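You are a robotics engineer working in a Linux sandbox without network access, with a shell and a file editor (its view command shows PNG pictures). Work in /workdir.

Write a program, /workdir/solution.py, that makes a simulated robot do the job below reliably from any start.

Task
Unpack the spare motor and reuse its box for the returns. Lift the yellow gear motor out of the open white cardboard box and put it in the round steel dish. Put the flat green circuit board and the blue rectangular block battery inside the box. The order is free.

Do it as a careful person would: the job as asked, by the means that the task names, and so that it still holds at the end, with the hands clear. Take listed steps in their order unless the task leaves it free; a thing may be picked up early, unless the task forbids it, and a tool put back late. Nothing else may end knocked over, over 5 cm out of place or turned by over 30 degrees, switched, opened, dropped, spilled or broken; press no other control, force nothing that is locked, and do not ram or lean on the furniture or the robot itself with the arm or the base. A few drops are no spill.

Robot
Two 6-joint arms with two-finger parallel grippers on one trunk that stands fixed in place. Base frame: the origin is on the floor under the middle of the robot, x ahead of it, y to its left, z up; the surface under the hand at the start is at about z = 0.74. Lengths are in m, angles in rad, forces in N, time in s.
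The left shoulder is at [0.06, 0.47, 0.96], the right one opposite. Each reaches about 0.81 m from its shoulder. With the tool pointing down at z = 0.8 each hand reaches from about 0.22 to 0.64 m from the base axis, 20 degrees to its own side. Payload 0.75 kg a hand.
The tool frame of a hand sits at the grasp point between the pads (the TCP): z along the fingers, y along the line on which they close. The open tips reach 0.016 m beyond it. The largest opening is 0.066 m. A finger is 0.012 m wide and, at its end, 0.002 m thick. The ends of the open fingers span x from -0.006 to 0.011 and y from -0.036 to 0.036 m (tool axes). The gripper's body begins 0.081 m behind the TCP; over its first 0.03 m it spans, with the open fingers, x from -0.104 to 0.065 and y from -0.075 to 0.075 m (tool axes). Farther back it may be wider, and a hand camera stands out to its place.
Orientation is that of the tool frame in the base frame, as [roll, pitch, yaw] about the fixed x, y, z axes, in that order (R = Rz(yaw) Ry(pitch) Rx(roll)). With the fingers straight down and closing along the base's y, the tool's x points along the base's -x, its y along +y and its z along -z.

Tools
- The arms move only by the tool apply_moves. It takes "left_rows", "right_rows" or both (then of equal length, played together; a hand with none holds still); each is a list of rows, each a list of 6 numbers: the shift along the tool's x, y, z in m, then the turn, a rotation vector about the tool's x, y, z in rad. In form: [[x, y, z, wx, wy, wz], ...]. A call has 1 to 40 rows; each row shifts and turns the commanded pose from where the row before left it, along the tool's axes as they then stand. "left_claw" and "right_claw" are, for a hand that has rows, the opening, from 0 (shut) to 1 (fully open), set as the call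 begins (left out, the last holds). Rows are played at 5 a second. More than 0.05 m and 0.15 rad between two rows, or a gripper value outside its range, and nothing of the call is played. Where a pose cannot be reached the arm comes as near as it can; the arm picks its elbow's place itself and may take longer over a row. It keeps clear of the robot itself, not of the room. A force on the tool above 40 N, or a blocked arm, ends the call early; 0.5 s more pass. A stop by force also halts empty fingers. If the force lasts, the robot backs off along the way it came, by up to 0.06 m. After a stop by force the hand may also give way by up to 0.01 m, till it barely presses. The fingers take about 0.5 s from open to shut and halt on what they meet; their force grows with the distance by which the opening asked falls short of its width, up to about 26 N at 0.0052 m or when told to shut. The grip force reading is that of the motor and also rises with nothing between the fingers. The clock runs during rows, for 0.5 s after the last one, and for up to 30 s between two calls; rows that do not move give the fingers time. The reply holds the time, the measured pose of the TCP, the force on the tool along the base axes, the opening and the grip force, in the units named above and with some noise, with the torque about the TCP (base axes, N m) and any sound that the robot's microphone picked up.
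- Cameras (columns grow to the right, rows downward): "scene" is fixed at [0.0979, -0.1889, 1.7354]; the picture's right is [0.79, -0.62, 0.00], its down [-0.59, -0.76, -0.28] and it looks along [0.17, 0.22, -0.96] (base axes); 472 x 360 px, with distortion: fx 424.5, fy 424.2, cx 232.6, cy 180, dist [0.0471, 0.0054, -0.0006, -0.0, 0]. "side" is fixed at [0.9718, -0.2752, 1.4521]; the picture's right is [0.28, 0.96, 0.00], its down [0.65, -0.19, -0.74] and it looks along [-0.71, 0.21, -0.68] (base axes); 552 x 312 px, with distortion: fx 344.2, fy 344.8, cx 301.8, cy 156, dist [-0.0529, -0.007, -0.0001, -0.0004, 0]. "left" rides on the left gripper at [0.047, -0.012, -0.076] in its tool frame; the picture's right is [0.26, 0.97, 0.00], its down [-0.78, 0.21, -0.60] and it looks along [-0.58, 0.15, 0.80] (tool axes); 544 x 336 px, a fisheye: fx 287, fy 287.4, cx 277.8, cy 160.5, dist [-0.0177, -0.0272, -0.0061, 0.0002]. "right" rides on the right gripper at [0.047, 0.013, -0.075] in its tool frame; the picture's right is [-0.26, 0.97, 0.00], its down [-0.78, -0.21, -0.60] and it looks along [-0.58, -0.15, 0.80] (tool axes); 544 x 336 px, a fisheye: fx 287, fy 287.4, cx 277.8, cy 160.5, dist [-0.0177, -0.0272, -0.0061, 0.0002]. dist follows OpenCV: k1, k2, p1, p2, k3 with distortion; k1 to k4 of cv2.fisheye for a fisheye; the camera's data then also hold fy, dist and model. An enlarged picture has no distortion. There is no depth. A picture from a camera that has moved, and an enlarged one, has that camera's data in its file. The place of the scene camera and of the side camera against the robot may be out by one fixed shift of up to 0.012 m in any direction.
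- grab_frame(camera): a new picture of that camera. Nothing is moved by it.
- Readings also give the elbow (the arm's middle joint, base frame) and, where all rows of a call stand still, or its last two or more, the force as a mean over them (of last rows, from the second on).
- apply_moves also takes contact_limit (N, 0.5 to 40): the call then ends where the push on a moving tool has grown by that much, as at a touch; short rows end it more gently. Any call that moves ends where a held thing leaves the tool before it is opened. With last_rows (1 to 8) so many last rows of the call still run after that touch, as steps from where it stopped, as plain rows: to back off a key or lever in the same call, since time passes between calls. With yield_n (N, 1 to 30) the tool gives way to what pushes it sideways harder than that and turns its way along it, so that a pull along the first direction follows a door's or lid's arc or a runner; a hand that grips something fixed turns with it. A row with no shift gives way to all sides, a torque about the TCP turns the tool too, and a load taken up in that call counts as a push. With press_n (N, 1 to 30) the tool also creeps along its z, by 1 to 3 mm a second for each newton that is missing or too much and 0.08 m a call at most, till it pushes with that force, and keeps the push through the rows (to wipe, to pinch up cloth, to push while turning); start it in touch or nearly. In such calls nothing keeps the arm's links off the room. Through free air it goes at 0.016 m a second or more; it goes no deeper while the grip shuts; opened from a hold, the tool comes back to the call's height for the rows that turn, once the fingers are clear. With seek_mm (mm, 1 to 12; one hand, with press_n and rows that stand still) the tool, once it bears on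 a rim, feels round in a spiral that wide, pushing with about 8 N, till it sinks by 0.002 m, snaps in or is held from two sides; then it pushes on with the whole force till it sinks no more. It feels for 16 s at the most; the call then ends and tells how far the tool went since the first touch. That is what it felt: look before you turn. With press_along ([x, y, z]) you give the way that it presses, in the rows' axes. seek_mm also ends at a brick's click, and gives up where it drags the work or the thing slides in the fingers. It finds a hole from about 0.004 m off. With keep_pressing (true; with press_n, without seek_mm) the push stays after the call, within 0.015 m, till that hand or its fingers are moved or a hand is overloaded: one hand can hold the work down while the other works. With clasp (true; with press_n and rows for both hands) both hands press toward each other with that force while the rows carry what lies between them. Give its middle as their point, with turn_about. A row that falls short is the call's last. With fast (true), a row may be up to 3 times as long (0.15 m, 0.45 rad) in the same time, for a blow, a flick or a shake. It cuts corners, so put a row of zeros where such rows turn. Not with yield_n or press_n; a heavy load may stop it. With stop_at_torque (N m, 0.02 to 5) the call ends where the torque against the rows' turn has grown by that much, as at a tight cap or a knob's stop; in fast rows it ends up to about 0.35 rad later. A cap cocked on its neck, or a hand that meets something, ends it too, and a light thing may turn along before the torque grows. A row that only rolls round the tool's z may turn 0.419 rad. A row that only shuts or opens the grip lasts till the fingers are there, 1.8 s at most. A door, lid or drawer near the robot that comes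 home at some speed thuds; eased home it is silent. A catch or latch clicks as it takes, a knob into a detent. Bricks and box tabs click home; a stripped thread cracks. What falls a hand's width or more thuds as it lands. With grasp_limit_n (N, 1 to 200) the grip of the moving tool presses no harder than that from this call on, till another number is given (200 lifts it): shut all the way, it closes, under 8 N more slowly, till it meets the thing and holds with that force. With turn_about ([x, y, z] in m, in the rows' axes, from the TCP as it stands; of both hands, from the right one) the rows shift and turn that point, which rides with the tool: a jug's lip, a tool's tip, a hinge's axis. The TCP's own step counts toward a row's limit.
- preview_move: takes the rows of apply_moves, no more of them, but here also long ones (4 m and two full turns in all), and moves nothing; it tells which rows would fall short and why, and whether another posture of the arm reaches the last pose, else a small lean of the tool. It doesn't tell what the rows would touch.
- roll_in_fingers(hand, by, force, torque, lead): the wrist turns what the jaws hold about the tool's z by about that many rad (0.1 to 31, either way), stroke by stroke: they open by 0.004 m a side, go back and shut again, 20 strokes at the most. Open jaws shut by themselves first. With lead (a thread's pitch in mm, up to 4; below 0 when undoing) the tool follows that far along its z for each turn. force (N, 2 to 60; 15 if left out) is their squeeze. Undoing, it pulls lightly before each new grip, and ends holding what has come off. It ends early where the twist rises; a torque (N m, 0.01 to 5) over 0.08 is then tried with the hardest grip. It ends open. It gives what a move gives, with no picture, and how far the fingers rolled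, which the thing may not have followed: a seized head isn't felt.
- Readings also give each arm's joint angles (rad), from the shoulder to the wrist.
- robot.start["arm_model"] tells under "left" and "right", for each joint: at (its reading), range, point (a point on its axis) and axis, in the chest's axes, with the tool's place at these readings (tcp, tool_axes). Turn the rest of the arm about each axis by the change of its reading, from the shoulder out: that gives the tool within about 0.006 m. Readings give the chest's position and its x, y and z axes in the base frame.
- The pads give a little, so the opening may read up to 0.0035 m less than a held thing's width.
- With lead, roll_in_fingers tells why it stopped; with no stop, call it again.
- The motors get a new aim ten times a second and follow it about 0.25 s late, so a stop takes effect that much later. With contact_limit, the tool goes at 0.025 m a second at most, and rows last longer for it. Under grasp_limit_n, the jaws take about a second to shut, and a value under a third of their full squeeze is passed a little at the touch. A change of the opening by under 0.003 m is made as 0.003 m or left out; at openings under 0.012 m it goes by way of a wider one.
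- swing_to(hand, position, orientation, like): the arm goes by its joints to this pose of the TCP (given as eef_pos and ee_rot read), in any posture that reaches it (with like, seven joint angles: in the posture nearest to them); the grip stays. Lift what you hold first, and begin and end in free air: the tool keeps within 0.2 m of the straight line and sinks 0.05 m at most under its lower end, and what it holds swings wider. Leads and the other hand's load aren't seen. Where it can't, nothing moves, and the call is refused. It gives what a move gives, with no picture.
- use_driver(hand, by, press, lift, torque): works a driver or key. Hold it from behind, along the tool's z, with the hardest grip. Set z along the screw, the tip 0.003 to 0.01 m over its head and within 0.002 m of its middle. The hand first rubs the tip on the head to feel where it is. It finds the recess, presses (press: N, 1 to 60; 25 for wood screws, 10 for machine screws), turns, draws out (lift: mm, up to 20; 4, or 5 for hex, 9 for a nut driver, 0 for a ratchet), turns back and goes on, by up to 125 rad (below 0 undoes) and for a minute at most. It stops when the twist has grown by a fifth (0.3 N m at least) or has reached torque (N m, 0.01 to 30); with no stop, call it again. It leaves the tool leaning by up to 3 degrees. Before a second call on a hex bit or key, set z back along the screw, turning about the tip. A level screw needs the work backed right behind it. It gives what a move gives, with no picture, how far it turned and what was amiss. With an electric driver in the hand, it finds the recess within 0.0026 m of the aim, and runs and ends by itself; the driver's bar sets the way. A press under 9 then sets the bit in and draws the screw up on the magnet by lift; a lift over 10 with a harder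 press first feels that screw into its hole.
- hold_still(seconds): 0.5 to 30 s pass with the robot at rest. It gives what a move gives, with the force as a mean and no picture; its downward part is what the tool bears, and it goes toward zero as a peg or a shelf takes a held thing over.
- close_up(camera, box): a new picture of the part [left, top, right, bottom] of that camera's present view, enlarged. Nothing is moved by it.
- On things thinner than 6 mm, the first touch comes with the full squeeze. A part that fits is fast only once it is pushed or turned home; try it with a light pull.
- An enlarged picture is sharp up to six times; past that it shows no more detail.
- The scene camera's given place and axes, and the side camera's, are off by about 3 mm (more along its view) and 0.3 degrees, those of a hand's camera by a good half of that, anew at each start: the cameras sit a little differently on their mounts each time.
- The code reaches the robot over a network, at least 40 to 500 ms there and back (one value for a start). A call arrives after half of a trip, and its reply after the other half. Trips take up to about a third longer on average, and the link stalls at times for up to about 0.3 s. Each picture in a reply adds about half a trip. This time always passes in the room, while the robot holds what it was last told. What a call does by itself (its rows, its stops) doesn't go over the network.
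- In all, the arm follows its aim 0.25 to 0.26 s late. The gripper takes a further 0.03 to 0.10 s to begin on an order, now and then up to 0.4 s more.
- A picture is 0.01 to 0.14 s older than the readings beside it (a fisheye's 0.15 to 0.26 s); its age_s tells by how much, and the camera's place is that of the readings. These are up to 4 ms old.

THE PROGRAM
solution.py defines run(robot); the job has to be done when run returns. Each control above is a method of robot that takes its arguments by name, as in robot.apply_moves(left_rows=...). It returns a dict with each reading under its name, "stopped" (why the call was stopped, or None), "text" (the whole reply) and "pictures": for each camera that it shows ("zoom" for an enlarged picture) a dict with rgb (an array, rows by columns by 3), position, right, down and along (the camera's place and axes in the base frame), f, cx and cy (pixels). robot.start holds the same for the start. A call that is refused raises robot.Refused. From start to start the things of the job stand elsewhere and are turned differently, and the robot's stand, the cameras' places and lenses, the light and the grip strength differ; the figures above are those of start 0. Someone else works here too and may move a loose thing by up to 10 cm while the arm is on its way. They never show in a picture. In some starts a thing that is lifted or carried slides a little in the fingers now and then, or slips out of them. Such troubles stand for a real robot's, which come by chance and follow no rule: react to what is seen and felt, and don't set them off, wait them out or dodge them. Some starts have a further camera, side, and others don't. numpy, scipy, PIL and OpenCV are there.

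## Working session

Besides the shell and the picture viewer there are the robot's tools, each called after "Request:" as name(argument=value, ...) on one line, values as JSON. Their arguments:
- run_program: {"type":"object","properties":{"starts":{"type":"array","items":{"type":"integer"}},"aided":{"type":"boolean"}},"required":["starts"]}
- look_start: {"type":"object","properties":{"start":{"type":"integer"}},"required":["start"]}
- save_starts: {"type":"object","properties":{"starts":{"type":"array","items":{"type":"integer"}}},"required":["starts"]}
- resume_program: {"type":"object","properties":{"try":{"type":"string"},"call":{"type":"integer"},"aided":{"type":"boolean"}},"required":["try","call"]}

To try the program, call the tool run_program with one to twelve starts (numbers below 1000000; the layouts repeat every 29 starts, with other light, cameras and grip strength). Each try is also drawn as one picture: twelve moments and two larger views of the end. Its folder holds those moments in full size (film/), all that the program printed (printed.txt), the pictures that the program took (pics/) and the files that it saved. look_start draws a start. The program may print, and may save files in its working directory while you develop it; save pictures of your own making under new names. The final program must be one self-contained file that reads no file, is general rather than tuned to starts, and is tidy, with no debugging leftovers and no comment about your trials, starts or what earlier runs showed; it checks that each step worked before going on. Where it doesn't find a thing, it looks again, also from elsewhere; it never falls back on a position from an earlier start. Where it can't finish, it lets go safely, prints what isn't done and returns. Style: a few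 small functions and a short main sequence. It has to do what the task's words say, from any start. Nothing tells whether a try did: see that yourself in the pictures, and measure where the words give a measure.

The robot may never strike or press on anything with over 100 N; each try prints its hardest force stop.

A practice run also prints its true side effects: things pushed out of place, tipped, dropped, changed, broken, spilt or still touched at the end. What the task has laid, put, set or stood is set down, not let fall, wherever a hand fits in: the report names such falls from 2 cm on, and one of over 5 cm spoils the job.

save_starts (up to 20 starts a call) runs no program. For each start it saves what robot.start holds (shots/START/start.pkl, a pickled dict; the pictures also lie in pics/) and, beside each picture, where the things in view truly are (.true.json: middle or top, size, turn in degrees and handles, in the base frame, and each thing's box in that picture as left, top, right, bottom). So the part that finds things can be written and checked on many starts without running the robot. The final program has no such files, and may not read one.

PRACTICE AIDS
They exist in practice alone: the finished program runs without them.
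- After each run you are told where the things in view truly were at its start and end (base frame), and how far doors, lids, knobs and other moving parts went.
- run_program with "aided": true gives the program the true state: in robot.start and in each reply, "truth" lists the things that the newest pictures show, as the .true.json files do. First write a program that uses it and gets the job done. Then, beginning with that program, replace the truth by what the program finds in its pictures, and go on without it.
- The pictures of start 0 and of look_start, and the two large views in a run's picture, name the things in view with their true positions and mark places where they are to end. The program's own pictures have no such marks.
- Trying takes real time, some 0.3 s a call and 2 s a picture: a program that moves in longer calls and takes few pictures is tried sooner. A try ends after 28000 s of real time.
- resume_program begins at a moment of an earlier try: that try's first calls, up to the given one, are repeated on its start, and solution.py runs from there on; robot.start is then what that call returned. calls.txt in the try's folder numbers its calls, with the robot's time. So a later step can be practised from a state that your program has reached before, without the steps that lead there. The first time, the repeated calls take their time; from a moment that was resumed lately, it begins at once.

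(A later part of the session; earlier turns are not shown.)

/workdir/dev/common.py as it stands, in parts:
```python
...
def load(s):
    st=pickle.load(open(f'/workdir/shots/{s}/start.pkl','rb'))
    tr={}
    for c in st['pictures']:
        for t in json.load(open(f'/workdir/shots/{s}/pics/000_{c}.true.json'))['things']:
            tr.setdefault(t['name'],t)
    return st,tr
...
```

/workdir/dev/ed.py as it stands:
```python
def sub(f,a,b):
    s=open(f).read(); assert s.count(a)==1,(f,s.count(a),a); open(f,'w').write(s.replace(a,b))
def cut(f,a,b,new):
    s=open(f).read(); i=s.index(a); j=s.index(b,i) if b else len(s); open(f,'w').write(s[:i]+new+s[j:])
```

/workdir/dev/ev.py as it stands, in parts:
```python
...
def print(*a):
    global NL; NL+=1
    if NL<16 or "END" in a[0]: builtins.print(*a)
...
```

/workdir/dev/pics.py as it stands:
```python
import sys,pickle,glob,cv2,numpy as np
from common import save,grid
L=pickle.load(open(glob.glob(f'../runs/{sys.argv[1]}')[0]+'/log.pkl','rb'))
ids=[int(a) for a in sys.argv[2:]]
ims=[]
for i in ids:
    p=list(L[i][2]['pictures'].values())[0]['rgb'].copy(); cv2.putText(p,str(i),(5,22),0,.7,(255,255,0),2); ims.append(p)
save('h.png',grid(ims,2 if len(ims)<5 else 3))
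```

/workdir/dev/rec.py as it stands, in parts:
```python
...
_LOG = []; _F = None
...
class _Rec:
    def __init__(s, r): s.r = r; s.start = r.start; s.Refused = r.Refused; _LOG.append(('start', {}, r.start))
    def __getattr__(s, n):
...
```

```bash
cd /workdir/dev; sed -n 76,84p ../runs/030_start106/calls.txt | cut -c1-150; cat mk.sh; cat p2_find.py
```

```text
76 133.1 s apply_moves
77 133.9 s apply_moves
78 135.0 s apply_moves
79 136.0 s apply_moves
80 138.3 s apply_moves
81 138.4 s grab_frame
82 141.2 s apply_moves
83 142.5 s apply_moves
84 142.6 s grab_frame
#!/bin/sh
cd /workdir/dev; cat p1_see.py p2_find.py p3_arm.py "$@" rec.py > ../solution.py; python3 -m py_compile ../solution.py && rm -rf ../__pycache__


# ---------------------------------------------------------------- finding the things

def green(view):
    return ramp(view.red, -0.35, -0.6) * ramp(view.blue, 0.25, 0.1)


def blue(view):
    return ramp(view.blue - view.red, 0.68, 0.88) * ramp(view.blue, 0.35, 0.5)


def yellow(view):
    """Smooth yellow. Glare bleaches the motor and the wood alike, so it is measured against the wood nearby."""
    depth = local_mean(view.blue, view.wood * view.seen, 25) - view.blue
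    hue = ramp(depth - 1.3 * np.minimum(view.red, 0), 0.18, 0.32)
    hue *= ramp(depth, 0.02, 0.1) * ramp(view.red, -0.35, -0.25) * ramp(view.light, -1.3, -1.0)
    speckle = local_mean(abs(view.light - blur(view.light, 1.5)), cv2.erode(hue, np.ones((3, 3))), 10)
    return hue * ramp(speckle, 0.08, 0.055)


def pale(view):
    return (1 - view.wood) * ramp(view.light, -1.1, -0.8)


def not_wood(view):
    return 1 - view.wood


class Thing:
    """A thing of the job. Its pose is that of the middle of its foot, with x along its length."""

    def __init__(self, name, colour, least, sizes, legs=0.0, bite=0.0, floor=0.0, wall=0.0):
        self.name, self.colour = name, colour
        self.least = least            # the score from which a fit counts
        self.sizes = np.array(sizes)  # of its coloured part, one for each way in which it can lie
        self.legs = legs              # how high that part is above its foot
        self.bite = bite              # how high above its foot the fingertips take it, at the least
        self.floor, self.wall = floor, wall
        self.size, self.pose, self.holder = self.sizes[0], None, None
        self.missed_at = []           # places where a hand camera has failed to see it
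        self.handled = False

    @property
    def astray(self):
        """Whether it has fallen back into the box, where it may lie anyhow, also beside the foam pad."""
        return self.handled and self.holder is BOX

    def corners(self, margin=0.0, size=None):
        size = self.size if size is None else size
        if self is not DISH:
            return block(size + 2 * margin, UP * (self.legs + size[2] / 2))
        angles = np.linspace(0, 2 * np.pi, 14, endpoint=False)
        return np.c_[np.cos(angles), np.sin(angles), 0 * angles] * (size[0] / 2 + margin) + UP * self.legs

    def bulk(self):
        """The corners of all of it."""
        corners = self.corners() * ((1.55, 1.1, 1.2) if self is MOTOR else 1)
        return np.r_[corners, corners * (0.85, 0.85, 0)]

    def distance(self, place):
        """How far the place is from where the thing was last seen, if it was."""
        return 0 if self.pose is None else np.linalg.norm(place[:2] - self.pose[:2, 3])

    def misses(self, pose):
        return sum(np.linalg.norm(place - pose[:3, 3]) < 0.01 for place in self.missed_at)

    def rim(self):
        corners = self.corners()
        return apply(self.pose, corners[corners[:, 2] > corners[:, 2].max() - 0.001])

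    def inside(self, points):
        """How far within its outline the points lie, seen from above, and how far under its top."""
        local, most = apply(np.linalg.inv(self.pose), points), self.bulk().max(0)
        if self is DISH:
            return most[0] - np.hypot(local[..., 0], local[..., 1]), most[2] - local[..., 2]
        return (most - abs(local))[..., :2].min(-1), most[2] - local[..., 2]


BOX = Thing("box", pale, 0.68, [(0.110, 0.090, 0.097)], floor=0.014, wall=0.002)
DISH = Thing("dish", not_wood, 0.4, [(0.153, 0.153, 0.0)], legs=0.041, floor=0.014, wall=0.02)
BOARD = Thing("circuit board", green, 0.56, [(0.070, 0.050, 0.0016)], legs=0.008, bite=-0.002)
MOTOR = Thing("motor", yellow, 0.38, [(0.049, 0.0225, 0.019)], bite=0.005)
BATTERY = Thing("battery", blue, 0.62, [(0.0265, 0.0175, 0.046), (0.046, 0.0265, 0.0175), (0.046, 0.0175, 0.0265)], bite=0.004)
THINGS = (BOX, DISH, BOARD, MOTOR, BATTERY)
JOBS = {MOTOR: DISH, BOARD: BOX, BATTERY: BOX}


def climb(score, start, spread, rounds=9, count=160):
    """The best parameters near start, by a narrowing random search, and their score."""
    best, spread = np.array(start, float), np.array(spread, float)
    for _ in range(rounds):
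        trials = best + RANDOM.normal(size=(count, len(best))) * spread * (np.arange(count) > 0)[:, None]
        values = score(trials)
        order = np.argsort(values)[::-1]
        best, spread = trials[order[0]], np.minimum(0.3 * spread + 0.6 * trials[order[:12]].std(0), 0.75 * spread)
    return best, values[order[0]]


def within_outline(view, row_sums, corners):
    """The sums of some images within the outlines of a stack of solids, and the outlines' areas."""
    pixels = view.project(corners)
    top, tall = pixels[..., 1].min(1), np.ptp(pixels[..., 1], axis=1)
    rows = top[:, None] + tall[:, None] * (np.arange(24) + 0.5) / 24
    a, b = (pixels[:, None, index] for index in np.triu_indices(pixels.shape[1], 1))
    part = (rows[..., None] - a[..., 1]) / (b[..., 1] - a[..., 1] + 1e-9)
    columns, crossing = a[..., 0] + part * (b[..., 0] - a[..., 0]), (part >= 0) & (part <= 1)
    left, right = np.where(crossing, columns, 1e9).min(2), np.where(crossing, columns, -1e9).max(2)
    ends = [[rows, np.clip(side - 0.5, 0, view.seen.shape[1] - 1)] for side in (left, right)]
    sums = [map_coordinates(s, ends[1], order=1) - map_coordinates(s, ends[0], order=1) for s in row_sums]
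    return np.array([values.mean(1) * tall for values in sums + [right - left]])


def patches(view, thing):
    """Where the thing's colour is seen, with the gaps of print and wires closed."""
    radius = int(view.lens[0] * 0.005 / (view.pose[2, 3] - TABLE)) + 1
    kernel = cv2.getStructuringElement(cv2.MORPH_ELLIPSE, (2 * radius + 1, 2 * radius + 1))
    return cv2.morphologyEx((thing.colour(view) * view.seen).astype(np.float32), cv2.MORPH_CLOSE, kernel) * view.seen


def outline_score(view, thing, colour, on_wood):
    """A function that tells for a stack of poses how well the colour fills the thing's outline and no more."""
    solid = on_wood * not_wood(view) * view.seen
    filling = np.maximum(colour, solid) if thing is BATTERY else colour  # much of the battery is label
    images = (colour, filling, np.maximum(filling, 0.3 * solid), view.seen)
    row_sums = [np.cumsum(image, axis=1, dtype=float) for image in images]

    def score(poses, size):
        inner, outer = (within_outline(view, row_sums, apply(poses, thing.corners(m, size))) for m in (0, 0.005))
        coloured, filled, _, seen, area = inner
        _, _, spilt, ring_seen, ring = np.maximum(outer - inner, 0)
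        inside = np.minimum(coloured / (0.15 * seen + 1), 1) * filled / (0.8 * seen + 0.2 * area + 1)
        return inside - (1.5 * spilt + 0.15 * (ring - ring_seen)) / (0.8 * ring_seen + 0.2 * ring + 1)
    return score


def standing(params, level):
    x, y, yaw = np.moveaxis(params, -1, 0)
    return frame(np.stack([x, y, 0 * x + level], -1), np.multiply.outer(yaw, UP))


def blobs(view, thing, colour, level):
    """Places in plan where a patch of the thing's size stands out, the clearest first."""
    cell = 0.003
    image = view.plan(blur(colour, 1.0), level + thing.legs + thing.size[2] / 2, cell=cell)
    sigma = thing.sizes[0, :2].mean() / 3.3 / cell
    peaks = blur(image, sigma) - blur(image, 2 * sigma)
    cells = np.argwhere((peaks > 0.04) & (peaks == cv2.dilate(peaks, np.ones((9, 9)))))
    return cells[np.argsort(-peaks[tuple(cells.T)])] * cell + AREA[0]


def outline_fits(view, thing, holder, colour):
    """Scores, poses and sizes with which the thing's outline fits the colour, on the table or in the holder."""
    level = TABLE + (holder.floor if holder else 0)
    score, fits = outline_score(view, thing, colour, holder is None), []
    for place in [place for place in blobs(view, thing, colour, level) if thing.distance(place) < 0.13][:6]:
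        for size in thing.sizes:
            def at(params):
                return score(standing(params, level), size)
            yaws = (0,) if thing is DISH else np.arange(4) * np.pi / 4
            params, value = max((climb(at, [*place, yaw], [size[0] / 7, size[0] / 7, 0.3], 4, 60) for yaw in yaws),
                                key=lambda fit: fit[1])
            if value > 0.15:
                params, value = climb(at, params, [0.002, 0.002, 0.08], 7, 80)
                fits.append((value + 0.15 * bool(holder), standing(params, level), size, holder))
    return fits


def rim_score(view, thing):
    """A function that tells for a stack of poses how clearly the rim of the box or the dish shows there."""
    if thing is BOX:
        along = np.linspace(-0.92, 0.92, 16)
        shape = np.concatenate([np.c_[along, 0 * along + side, 0 * along][:, axes]
                               for side in (-1, 1) for axes in ([0, 1, 2], [1, 0, 2])])
        points, outward = shape * (BOX.size / 2 - 0.001) + UP * BOX.size[2], 0.0028 * np.fix(shape)
    else:
        shape = Rotation.from_rotvec(np.outer(np.arange(64) * np.pi / 32, UP)).apply([1, 0, 0])
        points, outward = shape * 0.074 + UP * DISH.legs, 0.003 * shape
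    tone = view.light - 2 * view.blue * (thing is DISH)

    def score(poses):
        def at(image, offset):
            return view.sample(image, apply(poses, points + offset))
        inner, outer = at(tone, -outward), at(tone, outward)
        if thing is BOX:  # a thin bright line
            line = np.maximum(at(tone, -outward / 4), at(tone, outward / 4))
            paler = np.maximum(at(view.blue, -outward / 4) - at(view.blue, outward), 0)
            clear = np.tanh((line - np.maximum(inner, outer - paler)) / 0.12) * ramp(line, -0.7, -0.2)
        else:             # more of a step across it than along it
            beside = at(tone, np.cross(UP, 2 * outward) - outward)
            clear = np.tanh(abs(outer - inner) / 0.35) - np.tanh(abs(beside - inner) / 0.35)
        seen = at(view.seen, -outward) * at(view.seen, outward)
        return (clear * seen * (1 - at(view.wood, -outward))).sum(1) / (0.75 * seen.sum(1) + 0.25 * len(shape))
    return score


def fit_rim(view, thing, pose, turns, spread, count):
    score, start = rim_score(view, thing), np.r_[pose[:2, 3], heading(pose[:3, 0])]

    def at(params):
        return score(standing(params, TABLE)) - 0.002 * (((params - start)[:, :2] / spread) ** 2).sum(1)
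    params, value = max((climb(at, start + (0, 0, turn), [spread, spread, 13 * spread], 9, count) for turn in turns),
                        key=lambda fit: fit[1])
    return value, standing(params, TABLE)


def motor_middle(view, gearbox):
    """Where to grasp the motor: beside its plug, toward the end that the red wire runs to."""
    spots = np.mgrid[-0.045:0.046:0.0015, -0.016:0.017:0.0015, 0.019:1:1].reshape(3, -1).T
    wire = view.sample(ramp(view.red, 0.3, 0.6) * view.seen, apply(gearbox, spots))
    return gearbox @ frame((0.017 * np.tanh(6 * wire @ np.clip(spots[:, 0] / 0.015, -1, 1) / (wire.sum() + 2)), 0, 0))


def all_fits(view, thing):
    fits = []
    for holder in (BOX, DISH):
        if holder.pose is not None and thing not in (BOX, holder):
            if thing is not DISH:
                within = view.masked(holder.rim(), inside=True, margin=2)
                fits += outline_fits(within, thing, holder, patches(within, thing))
            view = view.masked(apply(holder.pose, holder.corners()), margin=2)
    colour = patches(view, thing)
    fits += outline_fits(view, thing, None, colour)
    if thing not in JOBS:
        turns = np.arange(8 if thing is BOX else 2) * np.pi / 2
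        return [fit_rim(view, thing, fit[1], turns, 0.011, 300) + fit[2:] for fit in fits]
    if thing.pose is not None and thing.holder is None and thing is not MOTOR:  # glare may have bleached it
        expected = view.masked(apply(thing.pose, thing.corners(0.007)), inside=True, margin=1)
        fits += outline_fits(view, thing, None, np.maximum(colour, pale(view) * expected.seen))
    return fits


def locate(view, thing):
    """Sets the thing's pose by this view, and returns whether it shows there."""
    fits = all_fits(view, thing)
    dbg('   locate', thing.name, [(round(f[0], 2), f[1][:2, 3].round(3).tolist(), f[3] and f[3].name) for f in sorted(fits, key=lambda f: -f[0])[:3]])  #D
    if thing.pose is not None:
        fits = [(value + 0.15 * (thing.distance(pose[:2, 3]) < thing.size[0] / 2), pose, *rest) for value, pose, *rest in fits]
    fits = [fit for fit in fits if fit[0] >= thing.least]
    if not fits:
        return False
    _, thing.pose, thing.size, thing.holder = max(fits, key=lambda fit: fit[0] - 0.07 * thing.misses(fit[1]))
    if thing is MOTOR:
        thing.pose = motor_middle(view, thing.pose)
    compare(thing)  #D
    return True


def follow(view, thing):
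    """Refines the thing's pose by a hand camera's view, and returns whether it is still about there."""
    if thing in JOBS:
        return locate(view, thing)
    value, pose = fit_rim(view, thing, thing.pose, (0, 0), 0.003, 250)
    dbg('   rim', thing.name, round(value, 2), (twist_between(thing.pose, pose) * [1e3, 1e3, 0, 0, 0, 57.3])[[0, 1, 5]].round(1))  #D
    shifts = np.mgrid[-0.1:0.1:0.0025, -0.1:0.1:0.0025, 0:1].reshape(3, -1).T
    elsewhere = rim_score(view, thing)(frame(shifts[np.linalg.norm(shifts, axis=1) > 0.009]) @ pose).max()
    dbg('      elsewhere', round(elsewhere, 2))  #D
    if value > max(0.2, elsewhere - 0.03):
        thing.pose = pose
    compare(thing)  #D
    return thing.pose is pose or thing.misses(thing.pose) > 0  # a survey since has found it in the same place


def shows_inside(view, thing, holder):
    """Whether a good part of the thing's colour shows within the holder's rim."""
    view = view.masked(holder.rim(), inside=True, margin=2)
    area = view.plan(thing.colour(view) * view.seen, TABLE + 0.02).sum() * CELL ** 2
    dbg('   inside', thing.name, round(area / np.prod(thing.sizes[0, :2]), 2))  #D
    return area > 0.15 * np.prod(thing.sizes[0, :2])
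```

Request:
resume_program(try="030_start106", call=80, aided=true)

```text
start 106: the program crashed; ended at 143 s after 1 calls; force stops 0; side effects: none; picture: runs/032_start106/film.png
truly, at the start (base frame, m): gear motor middle [0.279, -0.044, 0.766], turned 104.0 degrees; parts dish top [0.322, 0.122, 0.754], turned -168.0 degrees; blinker kit board middle [0.552, -0.015, 0.746], turned 100.0 degrees; spares box middle [0.278, -0.047, 0.788], turned 104.0 degrees; block battery middle [0.344, -0.189, 0.764], turned -108.0 degrees; black test lead plug middle [0.51, -0.33, 0.779], turned -90.0 degrees; red test lead plug middle [0.51, -0.36, 0.779], turned -90.0 degrees; steel parts dish middle [0.322, 0.122, 0.761], turned -168.0 degrees; red test lead middle [0.44, -0.344, 0.746]; meter dial middle [0.56, -0.345, 0.778], turned to 0.0 degrees (shut 0.0, open 270.0); black test lead middle [0.502, -0.278, 0.746]; soldering iron middle [0.456, 0.186, 0.78], turned -90.0 degrees; motor axle middle [0.296, -0.027, 0.763], turned to -0.0 degrees (shut 0.0, open 360.0); red probe middle [0.428, -0.165, 0.745], turned -90.0 degrees; black probe middle [0.47, -0.165, 0.745], turned -90.0 degrees; multimeter middle [0.57, -0.345, 0.758], turned -90.0 degrees
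truly, at the end (base frame, m): gear motor middle [0.331, 0.116, 0.766], turned 38.0 degrees; parts dish top [0.322, 0.122, 0.754], turned -168.0 degrees; blinker kit board middle [0.618, -0.006, 0.746], turned 99.0 degrees; spares box middle [0.278, -0.047, 0.788], turned 104.0 degrees; block battery middle [0.344, -0.189, 0.764], turned -108.0 degrees; spares box lid middle [0.28, -0.45, 0.744], turned -90.0 degrees; supply lead plug middle [0.463, 0.419, 0.768], turned -90.0 degrees; nail brush middle [0.45, 0.57, 0.757], turned -80.0 degrees; microfibre cloth middle [0.289, 0.708, 0.761], its own corners [[0.334, 0.811, 0.743], [0.37, 0.695, 0.743], [0.239, 0.578, 0.743], [0.289, 0.767, 0.804]], 28% lying open; LED lamp board middle [0.455, 0.4, 0.749], turned -90.0 degrees; red test lead middle [0.44, -0.344, 0.746]; red test lead plug middle [0.51, -0.36, 0.779], turned -90.0 degrees; black test lead plug middle [0.51, -0.33, 0.779], turned -90.0 degrees; supply lead middle [0.532, 0.39, 0.76]; cross screwdriver middle [0.525, 0.55, 0.755], turned -86.0 degrees
truly, parts that move: meter dial turns from 0 (shut) to 270 (open) degrees: 0 at the start, 0 to 0 on the way, 0 at the end; motor axle turns from 0 (shut) to 360 (open) degrees: -0 at the start, -0 to -0 on the way, -0 at the end; voltage dial turns from 0 (shut) to 270 (open) degrees: 0 at the start, 0 to 0 on the way, 0 at the end; supply power key slides from 0 (shut) to 2 (open) mm: -0 at the start, -0 to -0 on the way, -0 at the end; heat dial turns from 0 (shut) to 270 (open) degrees: 0 at the start, 0 to 0 on the way, 0 at the end; station power key slides from 0 (shut) to 2 (open) mm: -0 at the start, -0 to -0 on the way, -0 at the end; tester power key slides from 0 (shut) to 2 (open) mm: -0 at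 the start, -0 to -0 on the way, -0 at the end
Traceback (most recent call last):
  File "solution.py", line 1216, in run
    try: _run(_Rec(robot))
         ~~~~^^^^^^^^^^^^^
  File "solution.py", line 1180, in run
    work_on(bench, thing)
    ~~~~~~~^^^^^^^^^^^^^^
  File "solution.py", line 1167, in work_on
    trouble = attempt(bench, Bench.survey, thing)
  File "solution.py", line 1153, in attempt
    step(bench, *arguments)
    ~~~~^^^^^^^^^^^^^^^^^^^
  File "solution.py", line 1128, in survey
    scene = scene_view(self.robot)
  File "solution.py", line 150, in scene_view
    whole = robot.start["pictures"]["scene"]
            ~~~~~~~~~~~~~~~~~~~~~~~^^^^^^^^^
KeyError: 'scene'
```

```bash
cd /workdir/dev; python - <<'E'
from ed import *
sub('rec.py',"s.start = r.start; s.Refused = r.Refused; _LOG.append(('start', {}, r.start))","s.start = r.start if 'scene' in r.start['pictures'] else dict(r.start, pictures=r.grab_frame(camera='scene')['pictures']); s.Refused = r.Refused; _LOG.append(('start', {}, s.start))")
E
./mk.sh p4_plan.py p5_act.py; cat p1_see.py
```

```text
import copy
from contextlib import suppress

import cv2
import numpy as np
from scipy.ndimage import map_coordinates
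from scipy.spatial.transform import Rotation

TABLE = 0.74
AREA = np.array([[0.10, -0.62], [0.80, 0.62]])  # the part of the bench that is mapped
CELL = 0.001                                    # side of a map cell
UP = np.array([0.0, 0.0, 1.0])
RANDOM = np.random.default_rng(0)


# ---------------------------------------------------------------- geometry

def frame(position=(0, 0, 0), turn=(0, 0, 0)):
    """A pose as a 4x4 matrix, from a position and a rotation vector (or stacks of them)."""
    position, turn = np.broadcast_arrays(np.asarray(position, float), np.asarray(turn, float))
    pose = np.zeros(position.shape[:-1] + (4, 4))
    pose[..., :3, :3] = Rotation.from_rotvec(turn.copy()).as_matrix()
    pose[..., :3, 3] = position
    pose[..., 3, 3] = 1
    return pose


def apply(pose, points):
    return points @ np.swapaxes(pose[..., :3, :3], -1, -2) + pose[..., None, :3, 3]


def turn_of(matrix):
    return Rotation.from_matrix(matrix[:3, :3]).as_rotvec()


def nudged(pose, twist):
    """The pose shifted and turned about its own origin, both along the base's axes."""
    moved = frame(turn=twist[3:]) @ pose
    moved[:3, 3] = pose[:3, 3] + twist[:3]
    return moved


def twist_between(a, b):
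    return np.r_[b[:3, 3] - a[:3, 3], turn_of(b[:3, :3] @ a[:3, :3].T)]


def unit(vectors):
    return vectors / (np.linalg.norm(vectors, axis=-1, keepdims=True) + 1e-12)


def heading(vector):
    return np.arctan2(vector[..., 1], vector[..., 0])


def wrap(angle, period=2 * np.pi):
    return (angle + period / 2) % period - period / 2


def hand_pose(position, yaw, tilt=0.0, roll=0.0):
    """Fingers down, the camera looking toward yaw, the tips tilted that way and rolled sideways."""
    roll, tilt, yaw = (np.multiply.outer(angle, axis) for angle, axis in zip((roll, np.pi - tilt, yaw), np.eye(3)))
    return frame(position, yaw) @ frame(turn=tilt) @ frame(turn=roll)


def block(size, middle=(0, 0, 0)):
    signs = np.array([[x, y, z] for x in (-1, 1) for y in (-1, 1) for z in (-1, 1)])
    return signs * np.asarray(size) / 2 + middle


def finger(width, side):
    """Points on the edges of one finger, in the tool frame."""
    sections = ((0.016, -0.005, 0.009, 0.002), (-0.006, -0.013, 0.017, 0.012), (-0.028, -0.020, 0.024, 0.022),
                (-0.045, -0.026, 0.029, 0.026), (-0.058, -0.026, 0.029, 0.026), (-0.072, -0.026, 0.029, 0.026))
    return np.array([[x, side * (width / 2 + y), z]
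                     for z, low, high, thick in sections for x in (low, high) for y in (0, thick)])


# ---------------------------------------------------------------- pictures

def blur(image, sigma):
    return cv2.GaussianBlur(image, (0, 0), sigma)


def local_mean(image, weights, sigma):
    return blur(image * weights, sigma) / (blur(weights, sigma) + 0.01)


def ramp(values, low, high):
    return np.clip((values - low) / (high - low), 0, 1)


class View:
    """A picture without distortion, with the camera's pose and colours measured against the wood."""

    def __init__(self, rgb, seen, lens, pose):
        self.rgb, self.seen, self.lens, self.pose = rgb, seen.astype(np.float32), lens, pose
        log = np.log(blur(rgb.astype(np.float32), 0.7) + 6)
        red, blue, light = log[..., 0] - log[..., 1], log[..., 2] - log[..., 1], log[..., 1]
        wood = seen & (abs(red - 0.25) < 0.2) & (abs(blue + 0.45) < 0.25) & (light > 4.2)
        if wood.sum() < 500:
            usual = (0.21, -0.35, 5.0)
        else:
            usual = [np.median(channel[wood]) for channel in (red, blue, light)]
        self.red, self.blue, self.light = red - usual[0], blue - usual[1], light - usual[2]
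        self.wood = ramp(np.hypot(self.red / 1.5, self.blue), 0.17, 0.11) * ramp(self.light, -1.3, -1.0)

    def project(self, points):
        local = (points - self.pose[:3, 3]) @ self.pose[:3, :3]
        return self.lens[0] * local[..., :2] / np.maximum(local[..., 2:], 0.003) + self.lens[1:]

    def sample(self, image, points):
        pixels = self.project(points)
        return map_coordinates(image, [pixels[..., 1], pixels[..., 0]], order=1)

    def plan(self, image, z=TABLE, low=AREA[0], high=AREA[1], cell=CELL):
        """The image as it falls on the level z; rows run along x, columns along y."""
        x, y = (np.arange(round((b - a) / cell)) * cell + a for a, b in zip(low, high))
        points = np.stack(np.broadcast_arrays(x[:, None], y, z), -1)
        pixels = np.clip(self.project(points), -9, 9999).astype(np.float32)
        return cv2.remap(image.astype(np.float32), pixels[..., 0], pixels[..., 1], cv2.INTER_LINEAR)

    def masked(self, points, inside=False, margin=7):
        """The view without what lies behind the solid with these corners, or with that alone."""
        hull = cv2.convexHull(np.clip(self.project(points), -9999, 9999).astype(np.int32))
        mask = cv2.fillConvexPoly(np.full_like(self.seen, not inside), hull, int(inside))
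        view = copy.copy(self)
        view.seen = self.seen * cv2.polylines(mask, [hull], True, 0, 2 * margin)
        return view


def camera_pose(picture):
    axes = np.c_[picture["right"], picture["down"], picture["along"]]
    return frame(picture["position"], Rotation.from_matrix(axes).as_rotvec())


def fisheye_view(picture):
    lens = np.array([picture["f"], 340.0, 240.0])
    source = np.array([[picture["f"], 0, picture["cx"]], [0, picture["fy"], picture["cy"]], [0, 0, 1]])
    target = np.array([[lens[0], 0, lens[1]], [0, lens[0], lens[2]], [0, 0, 1]])
    u, v = cv2.fisheye.initUndistortRectifyMap(source, np.array(picture["dist"], float), np.eye(3),
                                               target, (680, 480), cv2.CV_32FC1)
    rows, columns = picture["rgb"].shape[:2]
    seen = (u > 2) & (u < columns - 3) & (v > 2) & (v < rows - 3) & (np.hypot(u - picture["cx"], v - picture["cy"]) < 272)
    rgb = cv2.remap(picture["rgb"], u, v, cv2.INTER_CUBIC, borderMode=cv2.BORDER_REPLICATE)
    return View(rgb, seen, lens, camera_pose(picture))


def scene_view(robot):
    """A sharp picture of the bench, joined from close-ups of the scene camera."""
    whole = robot.start["pictures"]["scene"]
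    rows, columns = whole["rgb"].shape[:2]
    pose = camera_pose(whole)
    parts = int(np.ceil(1050 * (pose[2, 3] - TABLE) / whole["f"]))
    lens = np.array([whole["f"], whole["cx"], whole["cy"]]) * parts
    size = (columns * parts, rows * parts)
    local = (np.mgrid[0.22:0.69:0.02, -0.48:0.53:0.02, TABLE:1:1].reshape(3, -1).T - pose[:3, 3]) @ pose[:3, :3]
    wanted = (lens[0] * local[:, :2] / local[:, 2:] + lens[1:]) // (columns, rows)
    rgb, seen = np.zeros(size[::-1] + (3,), np.uint8), np.zeros(size[::-1], bool)
    for i, j in np.unique(wanted[((wanted >= 0) & (wanted < parts)).all(1)], axis=0):
        box = np.array([i * columns, j * rows, (i + 1) * columns, (j + 1) * rows]) / parts + (-4, -3, 4, 3)
        box = np.clip(box, 0, (columns, rows) * 2).astype(int)
        tile = robot.close_up(camera="scene", box=box.tolist())["pictures"]["zoom"]
        scale = lens[0] / tile["f"]
        warp = np.array([[scale, 0, lens[1] - scale * tile["cx"]], [0, scale, lens[2] - scale * tile["cy"]]])
        inside = cv2.warpAffine(np.ones(tile["rgb"].shape[:2], np.float32), warp, size) > 0.999
        rgb[inside] = cv2.warpAffine(tile["rgb"], warp, size)[inside]
        seen |= inside
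    return View(rgb, seen, lens, pose)


# ---------------------------------------------------------------- where a hand camera truly is

def grain(view, low=AREA[0], high=AREA[1]):
    """The wood's grain in plan, at an even contrast, and where there is any."""
    light = view.plan(view.light + view.blue / 2, TABLE, low, high)
    bare = (view.plan(view.wood * view.seen, TABLE, low, high) > 0.3) & (blur(abs(light - blur(light, 2.5)), 1) < 0.07)
    bare = cv2.erode(bare.astype(np.float32), np.ones((5, 5)))
    fine = (light - blur(light * bare, 2.5) / (blur(bare, 2.5) + 1e-4)) * bare
    fine /= np.sqrt(blur(fine * fine, 8) / (blur(bare, 8) + 1e-3)) + 0.003
    return np.clip(fine, -2.5, 2.5), bare


def match_grain(view, table, search, half, stride):
    """Places where patches of the view's grain seem to lie, and how far off the table's map has them."""
    height = view.pose[2, 3] - TABLE
    middle = (view.pose[:2, 3] + 0.6 * height * view.pose[:2, 2] - AREA[0]) / CELL
    span = min(1.5 * height + 0.05, 0.3) / CELL
    low, high = (np.clip(middle + s, search, np.array(table.shape) - search).astype(int) for s in (-span, span))
    found = []
    if min(high - low) > 2 * half:
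        fine, bare = grain(view, AREA[0] + low * CELL, AREA[0] + high * CELL)
        for i in range(half, fine.shape[0] - half, stride):
            for j in range(half, fine.shape[1] - half, stride):
                patch = np.s_[i - half:i + half + 1, j - half:j + half + 1]
                if bare[patch].mean() < 0.6:
                    continue
                (x, y), wide = low + (i, j), half + search
                fit = cv2.matchTemplate(table[x - wide:x + wide + 1, y - wide:y + wide + 1], fine[patch], cv2.TM_CCORR)
                a, b = np.unravel_index(fit.argmax(), fit.shape)
                strong = fit[a, b] > 0.25 * np.sqrt((fine[patch] ** 2).sum() * fine[patch].size)
                if strong and min(a, b) > 0 and max(a, b) < 2 * search:
                    found.append([x, y, a - search + vertex(fit[a - 1:a + 2, b]), b - search + vertex(fit[a, b - 1:b + 2])])
    found = np.reshape(found, (-1, 4)) * CELL
    return np.c_[found[:, :2] + AREA[0], np.full(len(found), TABLE)], found[:, 2:]


def vertex(three):
    return (three[0] - three[2]) / (2 * (three[0] + three[2] - 2 * three[1]) - 1e-9)


def solve_camera(pose, places, shifts, tolerance):
    """The camera pose that explains most of the shifts, their number, and the pose's information matrix."""
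    if len(places) < 8:
        return pose, 0, None
    rays = places - pose[:3, 3]
    moves = [np.broadcast_to(axis, rays.shape) for axis in np.eye(3)] + [np.cross(axis, rays) for axis in np.eye(3)]
    slopes = np.stack([move[:, :2] - rays[:, :2] * move[:, 2:] / rays[:, 2:] for move in moves], -1)
    prior = np.diag([0.08] * 3 + [0.012] * 3) ** 2
    picks = RANDOM.integers(len(places), size=(600, 3))
    a, b = slopes[picks].reshape(-1, 6, 6).transpose(0, 2, 1), shifts[picks].reshape(-1, 6, 1)
    guesses = np.linalg.solve(a @ a.transpose(0, 2, 1) + prior, a @ b)[..., 0]
    misses = np.linalg.norm(np.einsum("nij,kj->kni", slopes, guesses) - shifts, axis=2)
    twist = guesses[np.maximum(0, tolerance - misses).sum(1).argmax()]
    for _ in range(6):
        weights = np.maximum(0, 1 - ((slopes @ twist - shifts) ** 2).sum(1) / tolerance ** 2)
        a = (slopes * weights[:, None, None]).reshape(-1, 6)
        twist = np.linalg.solve(a.T @ a + prior / 10, a.T @ (shifts * weights[:, None]).ravel())
    return nudged(pose, twist), int((weights > 0).sum()), (a.T @ a + prior / 10) / 0.0015 ** 2


def register(view, table, roughly_known):
    """Corrects the view's pose by the wood's grain. Returns how sure that is, or None if it failed."""
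    expected, tries = view.pose, []
    for yaw in (0,) if roughly_known else (0, 0.08, -0.08):
        view.pose = nudged(expected, np.r_[0, 0, 0, UP * yaw])
        matches = match_grain(view, table, 14 if roughly_known else 50, 18, 16)
        tries.append(solve_camera(view.pose, *matches, 0.004))
    view.pose = max(tries, key=lambda result: result[1])[0]
    for search, tolerance in ((9, 0.002), (4, 0.0012)):
        places, shifts = match_grain(view, table, search, 14, 9)
        view.pose, count, information = solve_camera(view.pose, places, shifts, tolerance)
    if count < max(30, 0.5 * len(places)):
        view.pose = expected
        return None
    return information
```

Request:
resume_program(try="030_start106", call=80, aided=true)

```text
start 106: the program ran to its end; ended at 379 s after 155 calls; force stops 0; side effects: none; picture: runs/033_start106/film.png
truly, at the start (base frame, m): gear motor middle [0.279, -0.044, 0.766], turned 104.0 degrees; parts dish top [0.322, 0.122, 0.754], turned -168.0 degrees; blinker kit board middle [0.552, -0.015, 0.746], turned 100.0 degrees; spares box middle [0.278, -0.047, 0.788], turned 104.0 degrees; block battery middle [0.344, -0.189, 0.764], turned -108.0 degrees; black test lead plug middle [0.51, -0.33, 0.779], turned -90.0 degrees; red test lead plug middle [0.51, -0.36, 0.779], turned -90.0 degrees; steel parts dish middle [0.322, 0.122, 0.761], turned -168.0 degrees; red test lead middle [0.44, -0.344, 0.746]; meter dial middle [0.56, -0.345, 0.778], turned to 0.0 degrees (shut 0.0, open 270.0); black test lead middle [0.502, -0.278, 0.746]; soldering iron middle [0.456, 0.186, 0.78], turned -90.0 degrees; motor axle middle [0.296, -0.027, 0.763], turned to -0.0 degrees (shut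 0.0, open 360.0); red probe middle [0.428, -0.165, 0.745], turned -90.0 degrees; black probe middle [0.47, -0.165, 0.745], turned -90.0 degrees; multimeter middle [0.57, -0.345, 0.758], turned -90.0 degrees
truly, at the end (base frame, m): gear motor middle [0.331, 0.116, 0.766], turned 38.0 degrees; parts dish top [0.322, 0.122, 0.754], turned -168.0 degrees; blinker kit board middle [0.282, -0.047, 0.76], turned -166.0 degrees; spares box middle [0.277, -0.048, 0.788], turned 105.0 degrees; block battery middle [0.271, -0.016, 0.778], turned -165.0 degrees; spares box lid middle [0.28, -0.45, 0.744], turned -90.0 degrees; supply lead plug middle [0.463, 0.419, 0.768], turned -90.0 degrees; nail brush middle [0.45, 0.57, 0.757], turned -80.0 degrees; microfibre cloth middle [0.289, 0.708, 0.761], its own corners [[0.334, 0.811, 0.743], [0.37, 0.695, 0.743], [0.239, 0.578, 0.743], [0.289, 0.767, 0.804]], 28% lying open; LED lamp board middle [0.455, 0.4, 0.749], turned -90.0 degrees; red test lead middle [0.44, -0.344, 0.746]; red test lead plug middle [0.51, -0.36, 0.779], turned -90.0 degrees; black test lead plug middle [0.51, -0.33, 0.779], turned -90.0 degrees; cross screwdriver middle [0.525, 0.55, 0.755], turned -86.0 degrees; supply lead middle [0.532, 0.39, 0.76]; push switch bin middle [0.52, -0.627, 0.765], turned -90.0 degrees
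truly, parts that move: meter dial turns from 0 (shut) to 270 (open) degrees: 0 at the start, 0 to 0 on the way, 0 at the end; motor axle turns from 0 (shut) to 360 (open) degrees: -0 at the start, -0 to -0 on the way, -0 at the end; tester power key slides from 0 (shut) to 2 (open) mm: -0 at the start, -0 to -0 on the way, -0 at the end; switch plunger slides from 0 (shut) to 2 (open) mm: -0 at the start, -0 to -0 on the way, -0 at the end; voltage dial turns from 0 (shut) to 270 (open) degrees: 0 at the start, 0 to 0 on the way, 0 at the end; heat dial turns from 0 (shut) to 270 (open) degrees: 0 at the start, 0 to 0 on the way, 0 at the end; station power key slides from 0 (shut) to 2 (open) mm: -0 at the start, -0 to -0 on the way, -0 at the end; fan power key slides from 0 (shut) to 2 (open) mm: -0 at the start, -0 to -0 on the way, -0 at the end
Trouble: the circuit board slipped out of the fingers.
```

```bash
cd /workdir/dev; grep -n "ways\|TROUBLE\|  call \|err circ\|pull\|deliver\|gripped\|inside" ../runs/033_start106/dbg.txt | cut -c1-190; python ev.py 033; python ev.py 030_start112
```

```text
6:      err circuit board [ 0.2 -0.2] 1 true [0.618, -0.006, 0.746] 99.0 0
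24:ways circuit board [((14.2), 'right', -60), ((17.2), 'left', 48)]
28:      err circuit board [-0.8 -1. ] 1 true [0.618, -0.006, 0.746] 99.0 0
32:      err circuit board [-0.4 -0.8] -1 true [0.618, -0.006, 0.746] 99.0 0
33:  pull [-0.04 -0.02  0.  ] 0 True
46:      err circuit board [-4.4 -4.8] 0 true [0.597, -0.005, 0.746] 131.0 174
47:ways circuit board [((11.6), 'left', None), ((11.9), 'right', -79), ((12.5), 'left', 9), ((37.3), 'left', None)]
52:      err circuit board [-5.7  4.3] 1 true [0.597, -0.005, 0.746] 131.0 174
57:      err circuit board [-6.2  4.9] 2 true [0.597, -0.005, 0.746] 131.0 174
63:  call 52 stopped in row 3 (left hand): the force on the tool changed by as much as was asked; the commanded pose now lies on the row's line, as far along as the tool got ["stopped in row
64:  gripped circuit board 0.0482
70:  deliver circuit board 5.3 ideal 0.2 right lean 11 [0.0003 0.0003 0.0416]
71:  call 60 stopped in row 6 (left hand): the held thing left the tool; the commanded pose is now the measured one ['stopped in row 6 (left hand): the held thing left the tool; the commande
72:TROUBLE 60 the circuit board slipped out of the fingers
78:      err circuit board [-2.5 -0.6] 0 true [0.469, 0.053, 0.746] -167.0 174
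79:ways circuit board [((2.2), 'left', None), ((2.4), 'left', None), ((5.0), 'left', -64), ((7.3), 'right', 43), ((8.0), 'right', None), ((29.0), 'right', None)]
83:      err circuit board [-3.1 -2. ] 1 true [0.469, 0.053, 0.746] -167.0 174
88:      err circuit board [-3.5 -1.7] 2 true [0.469, 0.053, 0.746] -167.0 174
95:  gripped circuit board 0.0482
101:  deliver circuit board 0.8 ideal 0.2 right lean 2 [0.0001 0.0025 0.0309]
129:   inside circuit board 0.62
130:ways battery [((0.1), 'right', None), ((0.8), 'right', None), ((37.3), 'left', None)]
148:  gripped battery 0.0163
153:  deliver battery 0.1 ideal 0.1 right lean 1 [-0.0003 -0.0017  0.0504]
176:   inside battery 2.99
033_start106 155
  moved board calls 31 32 by 5mm 0deg to [0.622, -0.002, 0.746] 0 hand 31>28mm
  moved board calls 32 33 by 25mm 32deg to [0.597, -0.005, 0.746] 174 hand 31>64mm
  hold board@53 w48.2 f33 rel[-11.   1.  15.]: end 60 9s SLIP
  hold board@81 w48.2 f33 rel[-1. -8. 13.]: 87:[-1. -7. 11.] t170 88:[  3. -10.  11.] t164 102:[ 1. -9. 10.] t168 end 104 28s 
  moved board calls 105 106 by 8mm 2deg to [0.284, -0.05, 0.767] 162 hand 13>21mm
  moved board calls 106 107 by 7mm -1deg to [0.282, -0.047, 0.761] 171 hand 14>16mm
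  hold batt@127 w16.3 f34 rel[ 5. -0.  4.]: 131:[5. 1. 7.] t1 135:[ 5. -2.  7.] t2 end 147 25s 
  moved batt calls 149 150 by 28mm -1deg to [0.271, -0.016, 0.778] 45 hand 27>61mm
  END {'motor': ([0.331, 0.116, 0.766], 0), 'board': ([0.282, -0.047, 0.76], 169), 'box': ([0.277, -0.048, 0.788], 0), 'batt': ([0.271, -0.016, 0.778], 45), 'dish': ([0.322, 0.122, 0.761], 0)}
030_start112 230
  hold motor@40 w21.3 f23 rel[-4.  1.  8.]: 48:[-6.  1. 10.] t2 end 62 32s 
  moved board calls 69 71 by 62mm -5deg to [0.59, 0.187, 0.746] 0 hand 198>68mm
  hold board@88 w49.0 f23 rel[ 2.  1. 10.]: 92:[ 3.  1. 13.] t0 93:[ 4.  0. 15.] t1 end 95 11s SLIP
  hold board@117 w49.0 f24 rel[0. 2. 8.]: 123:[ 0.  2. 12.] t2 124:[ 4. -2. 12.] t8 end 142 40s 
  moved board calls 143 144 by 13mm 0deg to [0.287, 0.127, 0.765] 1 hand 11>25mm
  moved board calls 144 145 by 11mm 0deg to [0.287, 0.127, 0.754] 1 hand 12>12mm
  hold batt@165 w16.4 f23 rel[3. 2. 5.]: 177:[1. 0. 6.] t0 end 181 26s 
  hold batt@200 w16.4 f23 rel[ 3. -2.  1.]: 208:[ 6. -2.  3.] t1 end 222 32s 
  moved board calls 224 225 by 8mm 2deg to [0.286, 0.119, 0.753] 4 hand 56>88mm
  moved batt calls 224 225 by 37mm 2deg to [0.29, 0.159, 0.758] 114 hand 26>58mm
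  END {'motor': ([0.352, 0.372, 0.766], 0), 'board': ([0.286, 0.119, 0.753], 4), 'box': ([0.286, 0.13, 0.788], 0), 'batt': ([0.29, 0.159, 0.758], 114), 'dish': ([0.342, 0.37, 0.761], 0)}
```

View /workdir/runs/033_start106/film.png

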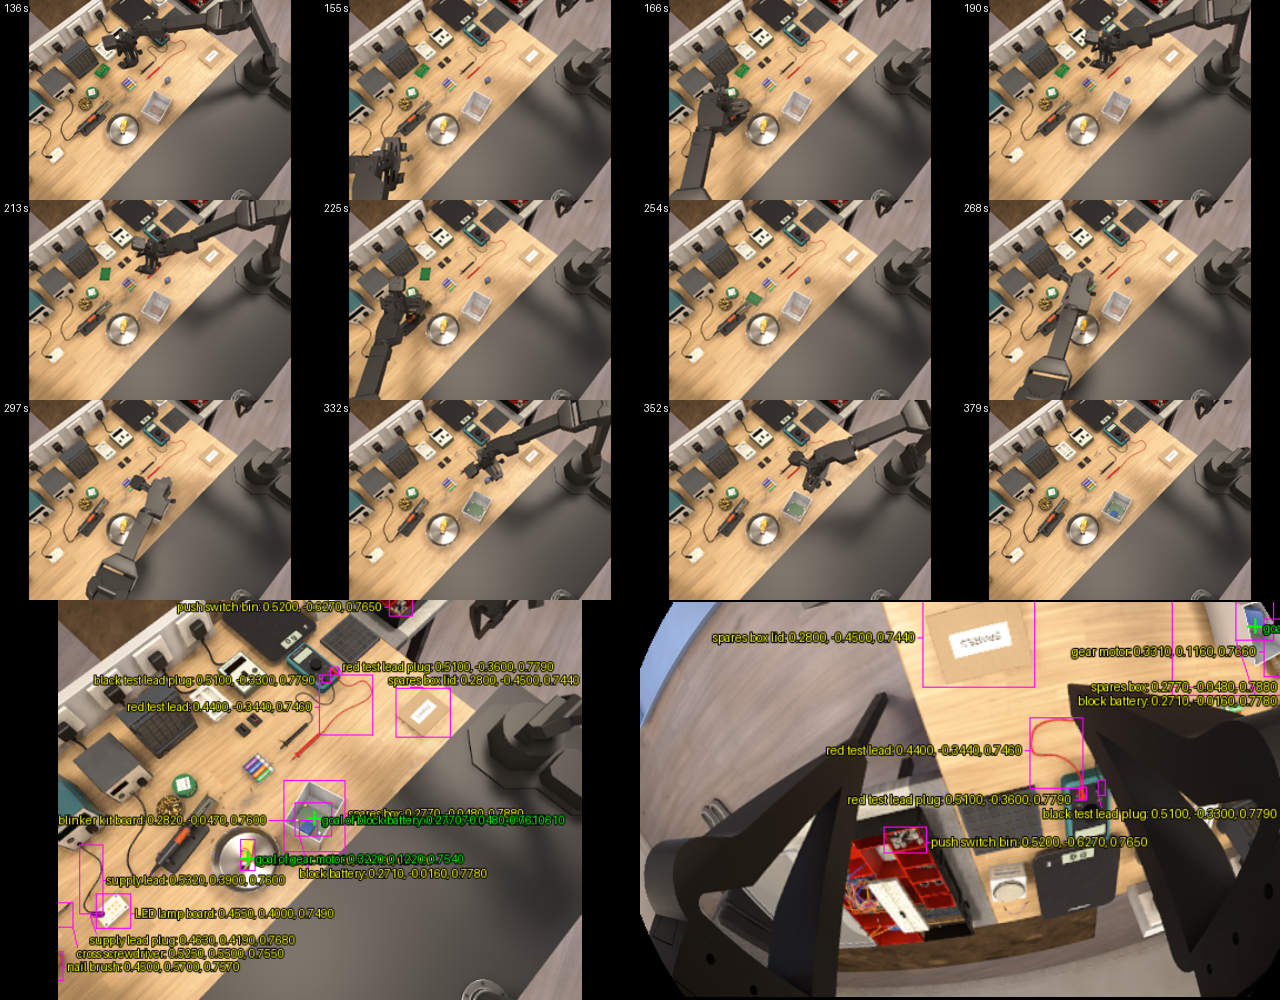

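```bash
cd /workdir/dev; cat > t19.py <<'E'
"""hand and board per call: t19.py run from to"""
import pickle,sys,numpy as np
from scipy.spatial.transform import Rotation as R
L=pickle.load(open(f'../runs/{sys.argv[1]}/log.pkl','rb'))
for i in range(int(sys.argv[2]),int(sys.argv[3])):
    n,k,o=L[i]
    if n!='apply_moves': continue
    s='left' if 'left_rows' in k else 'right'
    Rm=R.from_euler('xyz',o[s+'_ee_rot']).as_matrix()
    t=next((t for t in o.get('truth',[]) if t['name']=='blinker kit board'),{})
    print(i,s[0],np.round(o[s+'_eef_pos'],4),'tilt %.0f yaw %.0f roll %.1f'%(np.degrees(np.arccos(-Rm[2,2])),np.degrees(np.arctan2(Rm[1,1],Rm[0,1])),np.degrees(Rm[2,1])),np.round(o[s+'_joint angles'],2)[[1,3,5]],o[s+'_ft_force'],t.get('centre'),t.get('yaw'),t.get('tilt'),'press'*('press_n' in k),'STOP'*bool(o['stopped']))
E
python t19.py 033_start106 26 38; sed -n 33,45p ../runs/033_start106/dbg.txt | cut -c1-170; python t19.py 031_start106 77 84;  python pics.py 033_start106 25 39 44 47
```

```text
27 r [ 0.5599 -0.0379  0.7943] tilt 44 yaw 133 roll -3.2 [0.89 1.25 0.23] [-15.7, -12.1, 4.1] [0.618, -0.006, 0.746] 99.0 0  
28 r [ 0.581  -0.023   0.7887] tilt 45 yaw 133 roll -3.7 [0.99 1.08 0.3 ] [-17.8, -16.0, 4.8] [0.618, -0.006, 0.746] 99.0 0  
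29 r [ 0.5883 -0.0167  0.7801] tilt 44 yaw 132 roll -3.7 [1.04 1.   0.33] [-19.4, -17.0, 5.1] [0.618, -0.006, 0.746] 99.0 0  
30 r [ 0.5941 -0.0119  0.7725] tilt 44 yaw 132 roll -3.7 [1.09 0.92 0.35] [-19.9, -17.2, 5.9] [0.618, -0.006, 0.746] 99.0 0  
31 r [ 0.5973 -0.0089  0.7689] tilt 44 yaw 132 roll -3.7 [1.12 0.88 0.37] [-20.2, -18.9, 6.3] [0.618, -0.005, 0.746] 99.0 0  
32 r [ 0.601  -0.0052  0.7683] tilt 45 yaw 132 roll -3.7 [1.14 0.85 0.36] [-18.0, -15.0, 11.9] [0.622, -0.002, 0.746] 99.0 0 press 
33 r [ 0.5643 -0.0267  0.7588] tilt 48 yaw 132 roll -3.2 [1.   1.22 0.1 ] [2.1, 5.9, 12.1] [0.597, -0.005, 0.746] 131.0 174 press 
34 r [ 0.5638 -0.027   0.759 ] tilt 48 yaw 132 roll -3.3 [0.99 1.23 0.1 ] [11.2, 15.4, -5.4] [0.597, -0.005, 0.746] 131.0 174  
35 r [ 0.5585 -0.0328  0.7595] tilt 46 yaw 132 roll -3.6 [0.97 1.25 0.14] [13.1, 14.4, -12.5] [0.597, -0.005, 0.746] 131.0 174  
36 r [ 0.5598 -0.0289  0.7769] tilt 46 yaw 133 roll -3.7 [0.94 1.25 0.15] [-1.1, -0.2, -7.4] [0.597, -0.005, 0.746] 131.0 174  
37 r [ 0.542  -0.045   0.8222] tilt 49 yaw 132 roll -3.0 [0.77 1.44 0.09] [10.2, 14.2, -9.0] [0.597, -0.005, 0.746] 131.0 174  
  pull [-0.04 -0.02  0.  ] 0 True
      28 right to [ 0.586 -0.033  0.789] miss [ 0.2 -1.4 -0.8 -0.1 -0.2 -0.1] [-17.8, -16.0, 4.8] 0.0199 0.549
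      29 right to [ 0.593 -0.028  0.78 ] miss [ 0.7 -0.5 -0.4 -0.1 -0.  -0.2] [-19.4, -17.0, 5.1] 0.0199 0.558
      30 right to [ 0.599 -0.023  0.771] miss [ 0.3 -0.6  0.3 -0.1 -0.  -0.1] [-19.9, -17.2, 5.9] 0.0199 0.567
      31 right to [ 0.602 -0.02   0.767] miss [ 0.5  0.1  0.6 -0.1  0.  -0.1] [-20.2, -18.9, 6.3] 0.0199 0.571
      35 right to [ 0.572 -0.04   0.783] miss [ -6.4  -5.8 -24.3  -1.8   1.5  -0.3] [13.1, 14.4, -12.5] 0.0199 0.527
      36 right to [ 0.572 -0.04   0.783] miss [-5.3 -1.5 -6.9 -1.1  0.9  0.5] [-1.1, -0.2, -7.4] 0.0199 0.527
      37 right to [ 0.545 -0.062  0.815] miss [ 4.7  3.2  6.5  0.7 -0.5 -0.4] [10.2, 14.2, -9.0] 0.0199 0.491
      38 right to [ 0.518 -0.083  0.847] miss [ 1.1 -2.   2.2  0.2 -0.1 -0.2] [10.3, 12.3, -7.5] 0.0199 0.457
      39 right to [ 0.491 -0.105  0.88 ] miss [ 1.6 -0.5  2.4  0.4 -0.5 -0.1] [9.3, 11.0, -8.2] 0.0199 0.425
      40 right to [ 0.463 -0.122  0.88 ] miss [-0.2  0.2  0.9  0.  -0.2  0.2] [10.4, 10.0, -8.5] 0.066 0.403
   look 41 right True [-1.3 -0.1  0.2  0.1  0.1  0.1]
   locate circuit board [((0.79), [0.593, -0.01], None), ((0.66), [0.593, -0.01], None)]
77 r [ 0.5447 -0.0196  0.7782] tilt 29 yaw 155 roll -3.5 [1.04 0.9  0.73] [-19.7, -17.8, 5.0] [0.552, -0.015, 0.746] 100.0 0  
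78 r [ 0.5469 -0.0142  0.7709] tilt 29 yaw 155 roll -3.6 [1.08 0.85 0.74] [-21.5, -18.6, 4.8] [0.552, -0.015, 0.746] 100.0 0  
79 r [ 0.5481 -0.0112  0.7666] tilt 29 yaw 155 roll -3.6 [1.1  0.82 0.74] [-20.4, -19.6, 5.6] [0.552, -0.014, 0.746] 100.0 0  
80 r [ 0.5509 -0.008   0.7663] tilt 30 yaw 154 roll -3.8 [1.11 0.81 0.73] [-12.7, -11.4, 12.0] [0.555, -0.011, 0.746] 100.0 0 press 
81 r [ 0.5594 -0.0173  0.7707] tilt 32 yaw 115 roll -3.3 [1.11 0.8  0.76] [-11.6, -14.9, 12.4] [0.565, -0.024, 0.746] 62.0 0 press 
82 r [ 0.5588 -0.0179  0.7705] tilt 32 yaw 114 roll -3.4 [1.11 0.79 0.77] [-7.4, -9.1, 3.3] [0.564, -0.025, 0.746] 62.0 0  
83 r [ 0.5544 -0.0231  0.7716] tilt 31 yaw 115 roll -4.1 [1.09 0.84 0.77] [22.6, 23.1, -7.8] [0.561, -0.029, 0.746] 63.0 0  Traceback (most recent call last):
  File "/workdir/dev/pics.py", line 7, in <module>
    p=list(L[i][2]['pictures'].values())[0]['rgb'].copy(); cv2.putText(p,str(i),(5,22),0,.7,(255,255,0),2); ims.append(p)
      ~~~~~~~~~~~~~~~~~~~~~~~~~~~~~~~~~~^^^
IndexError: list index out of range
```

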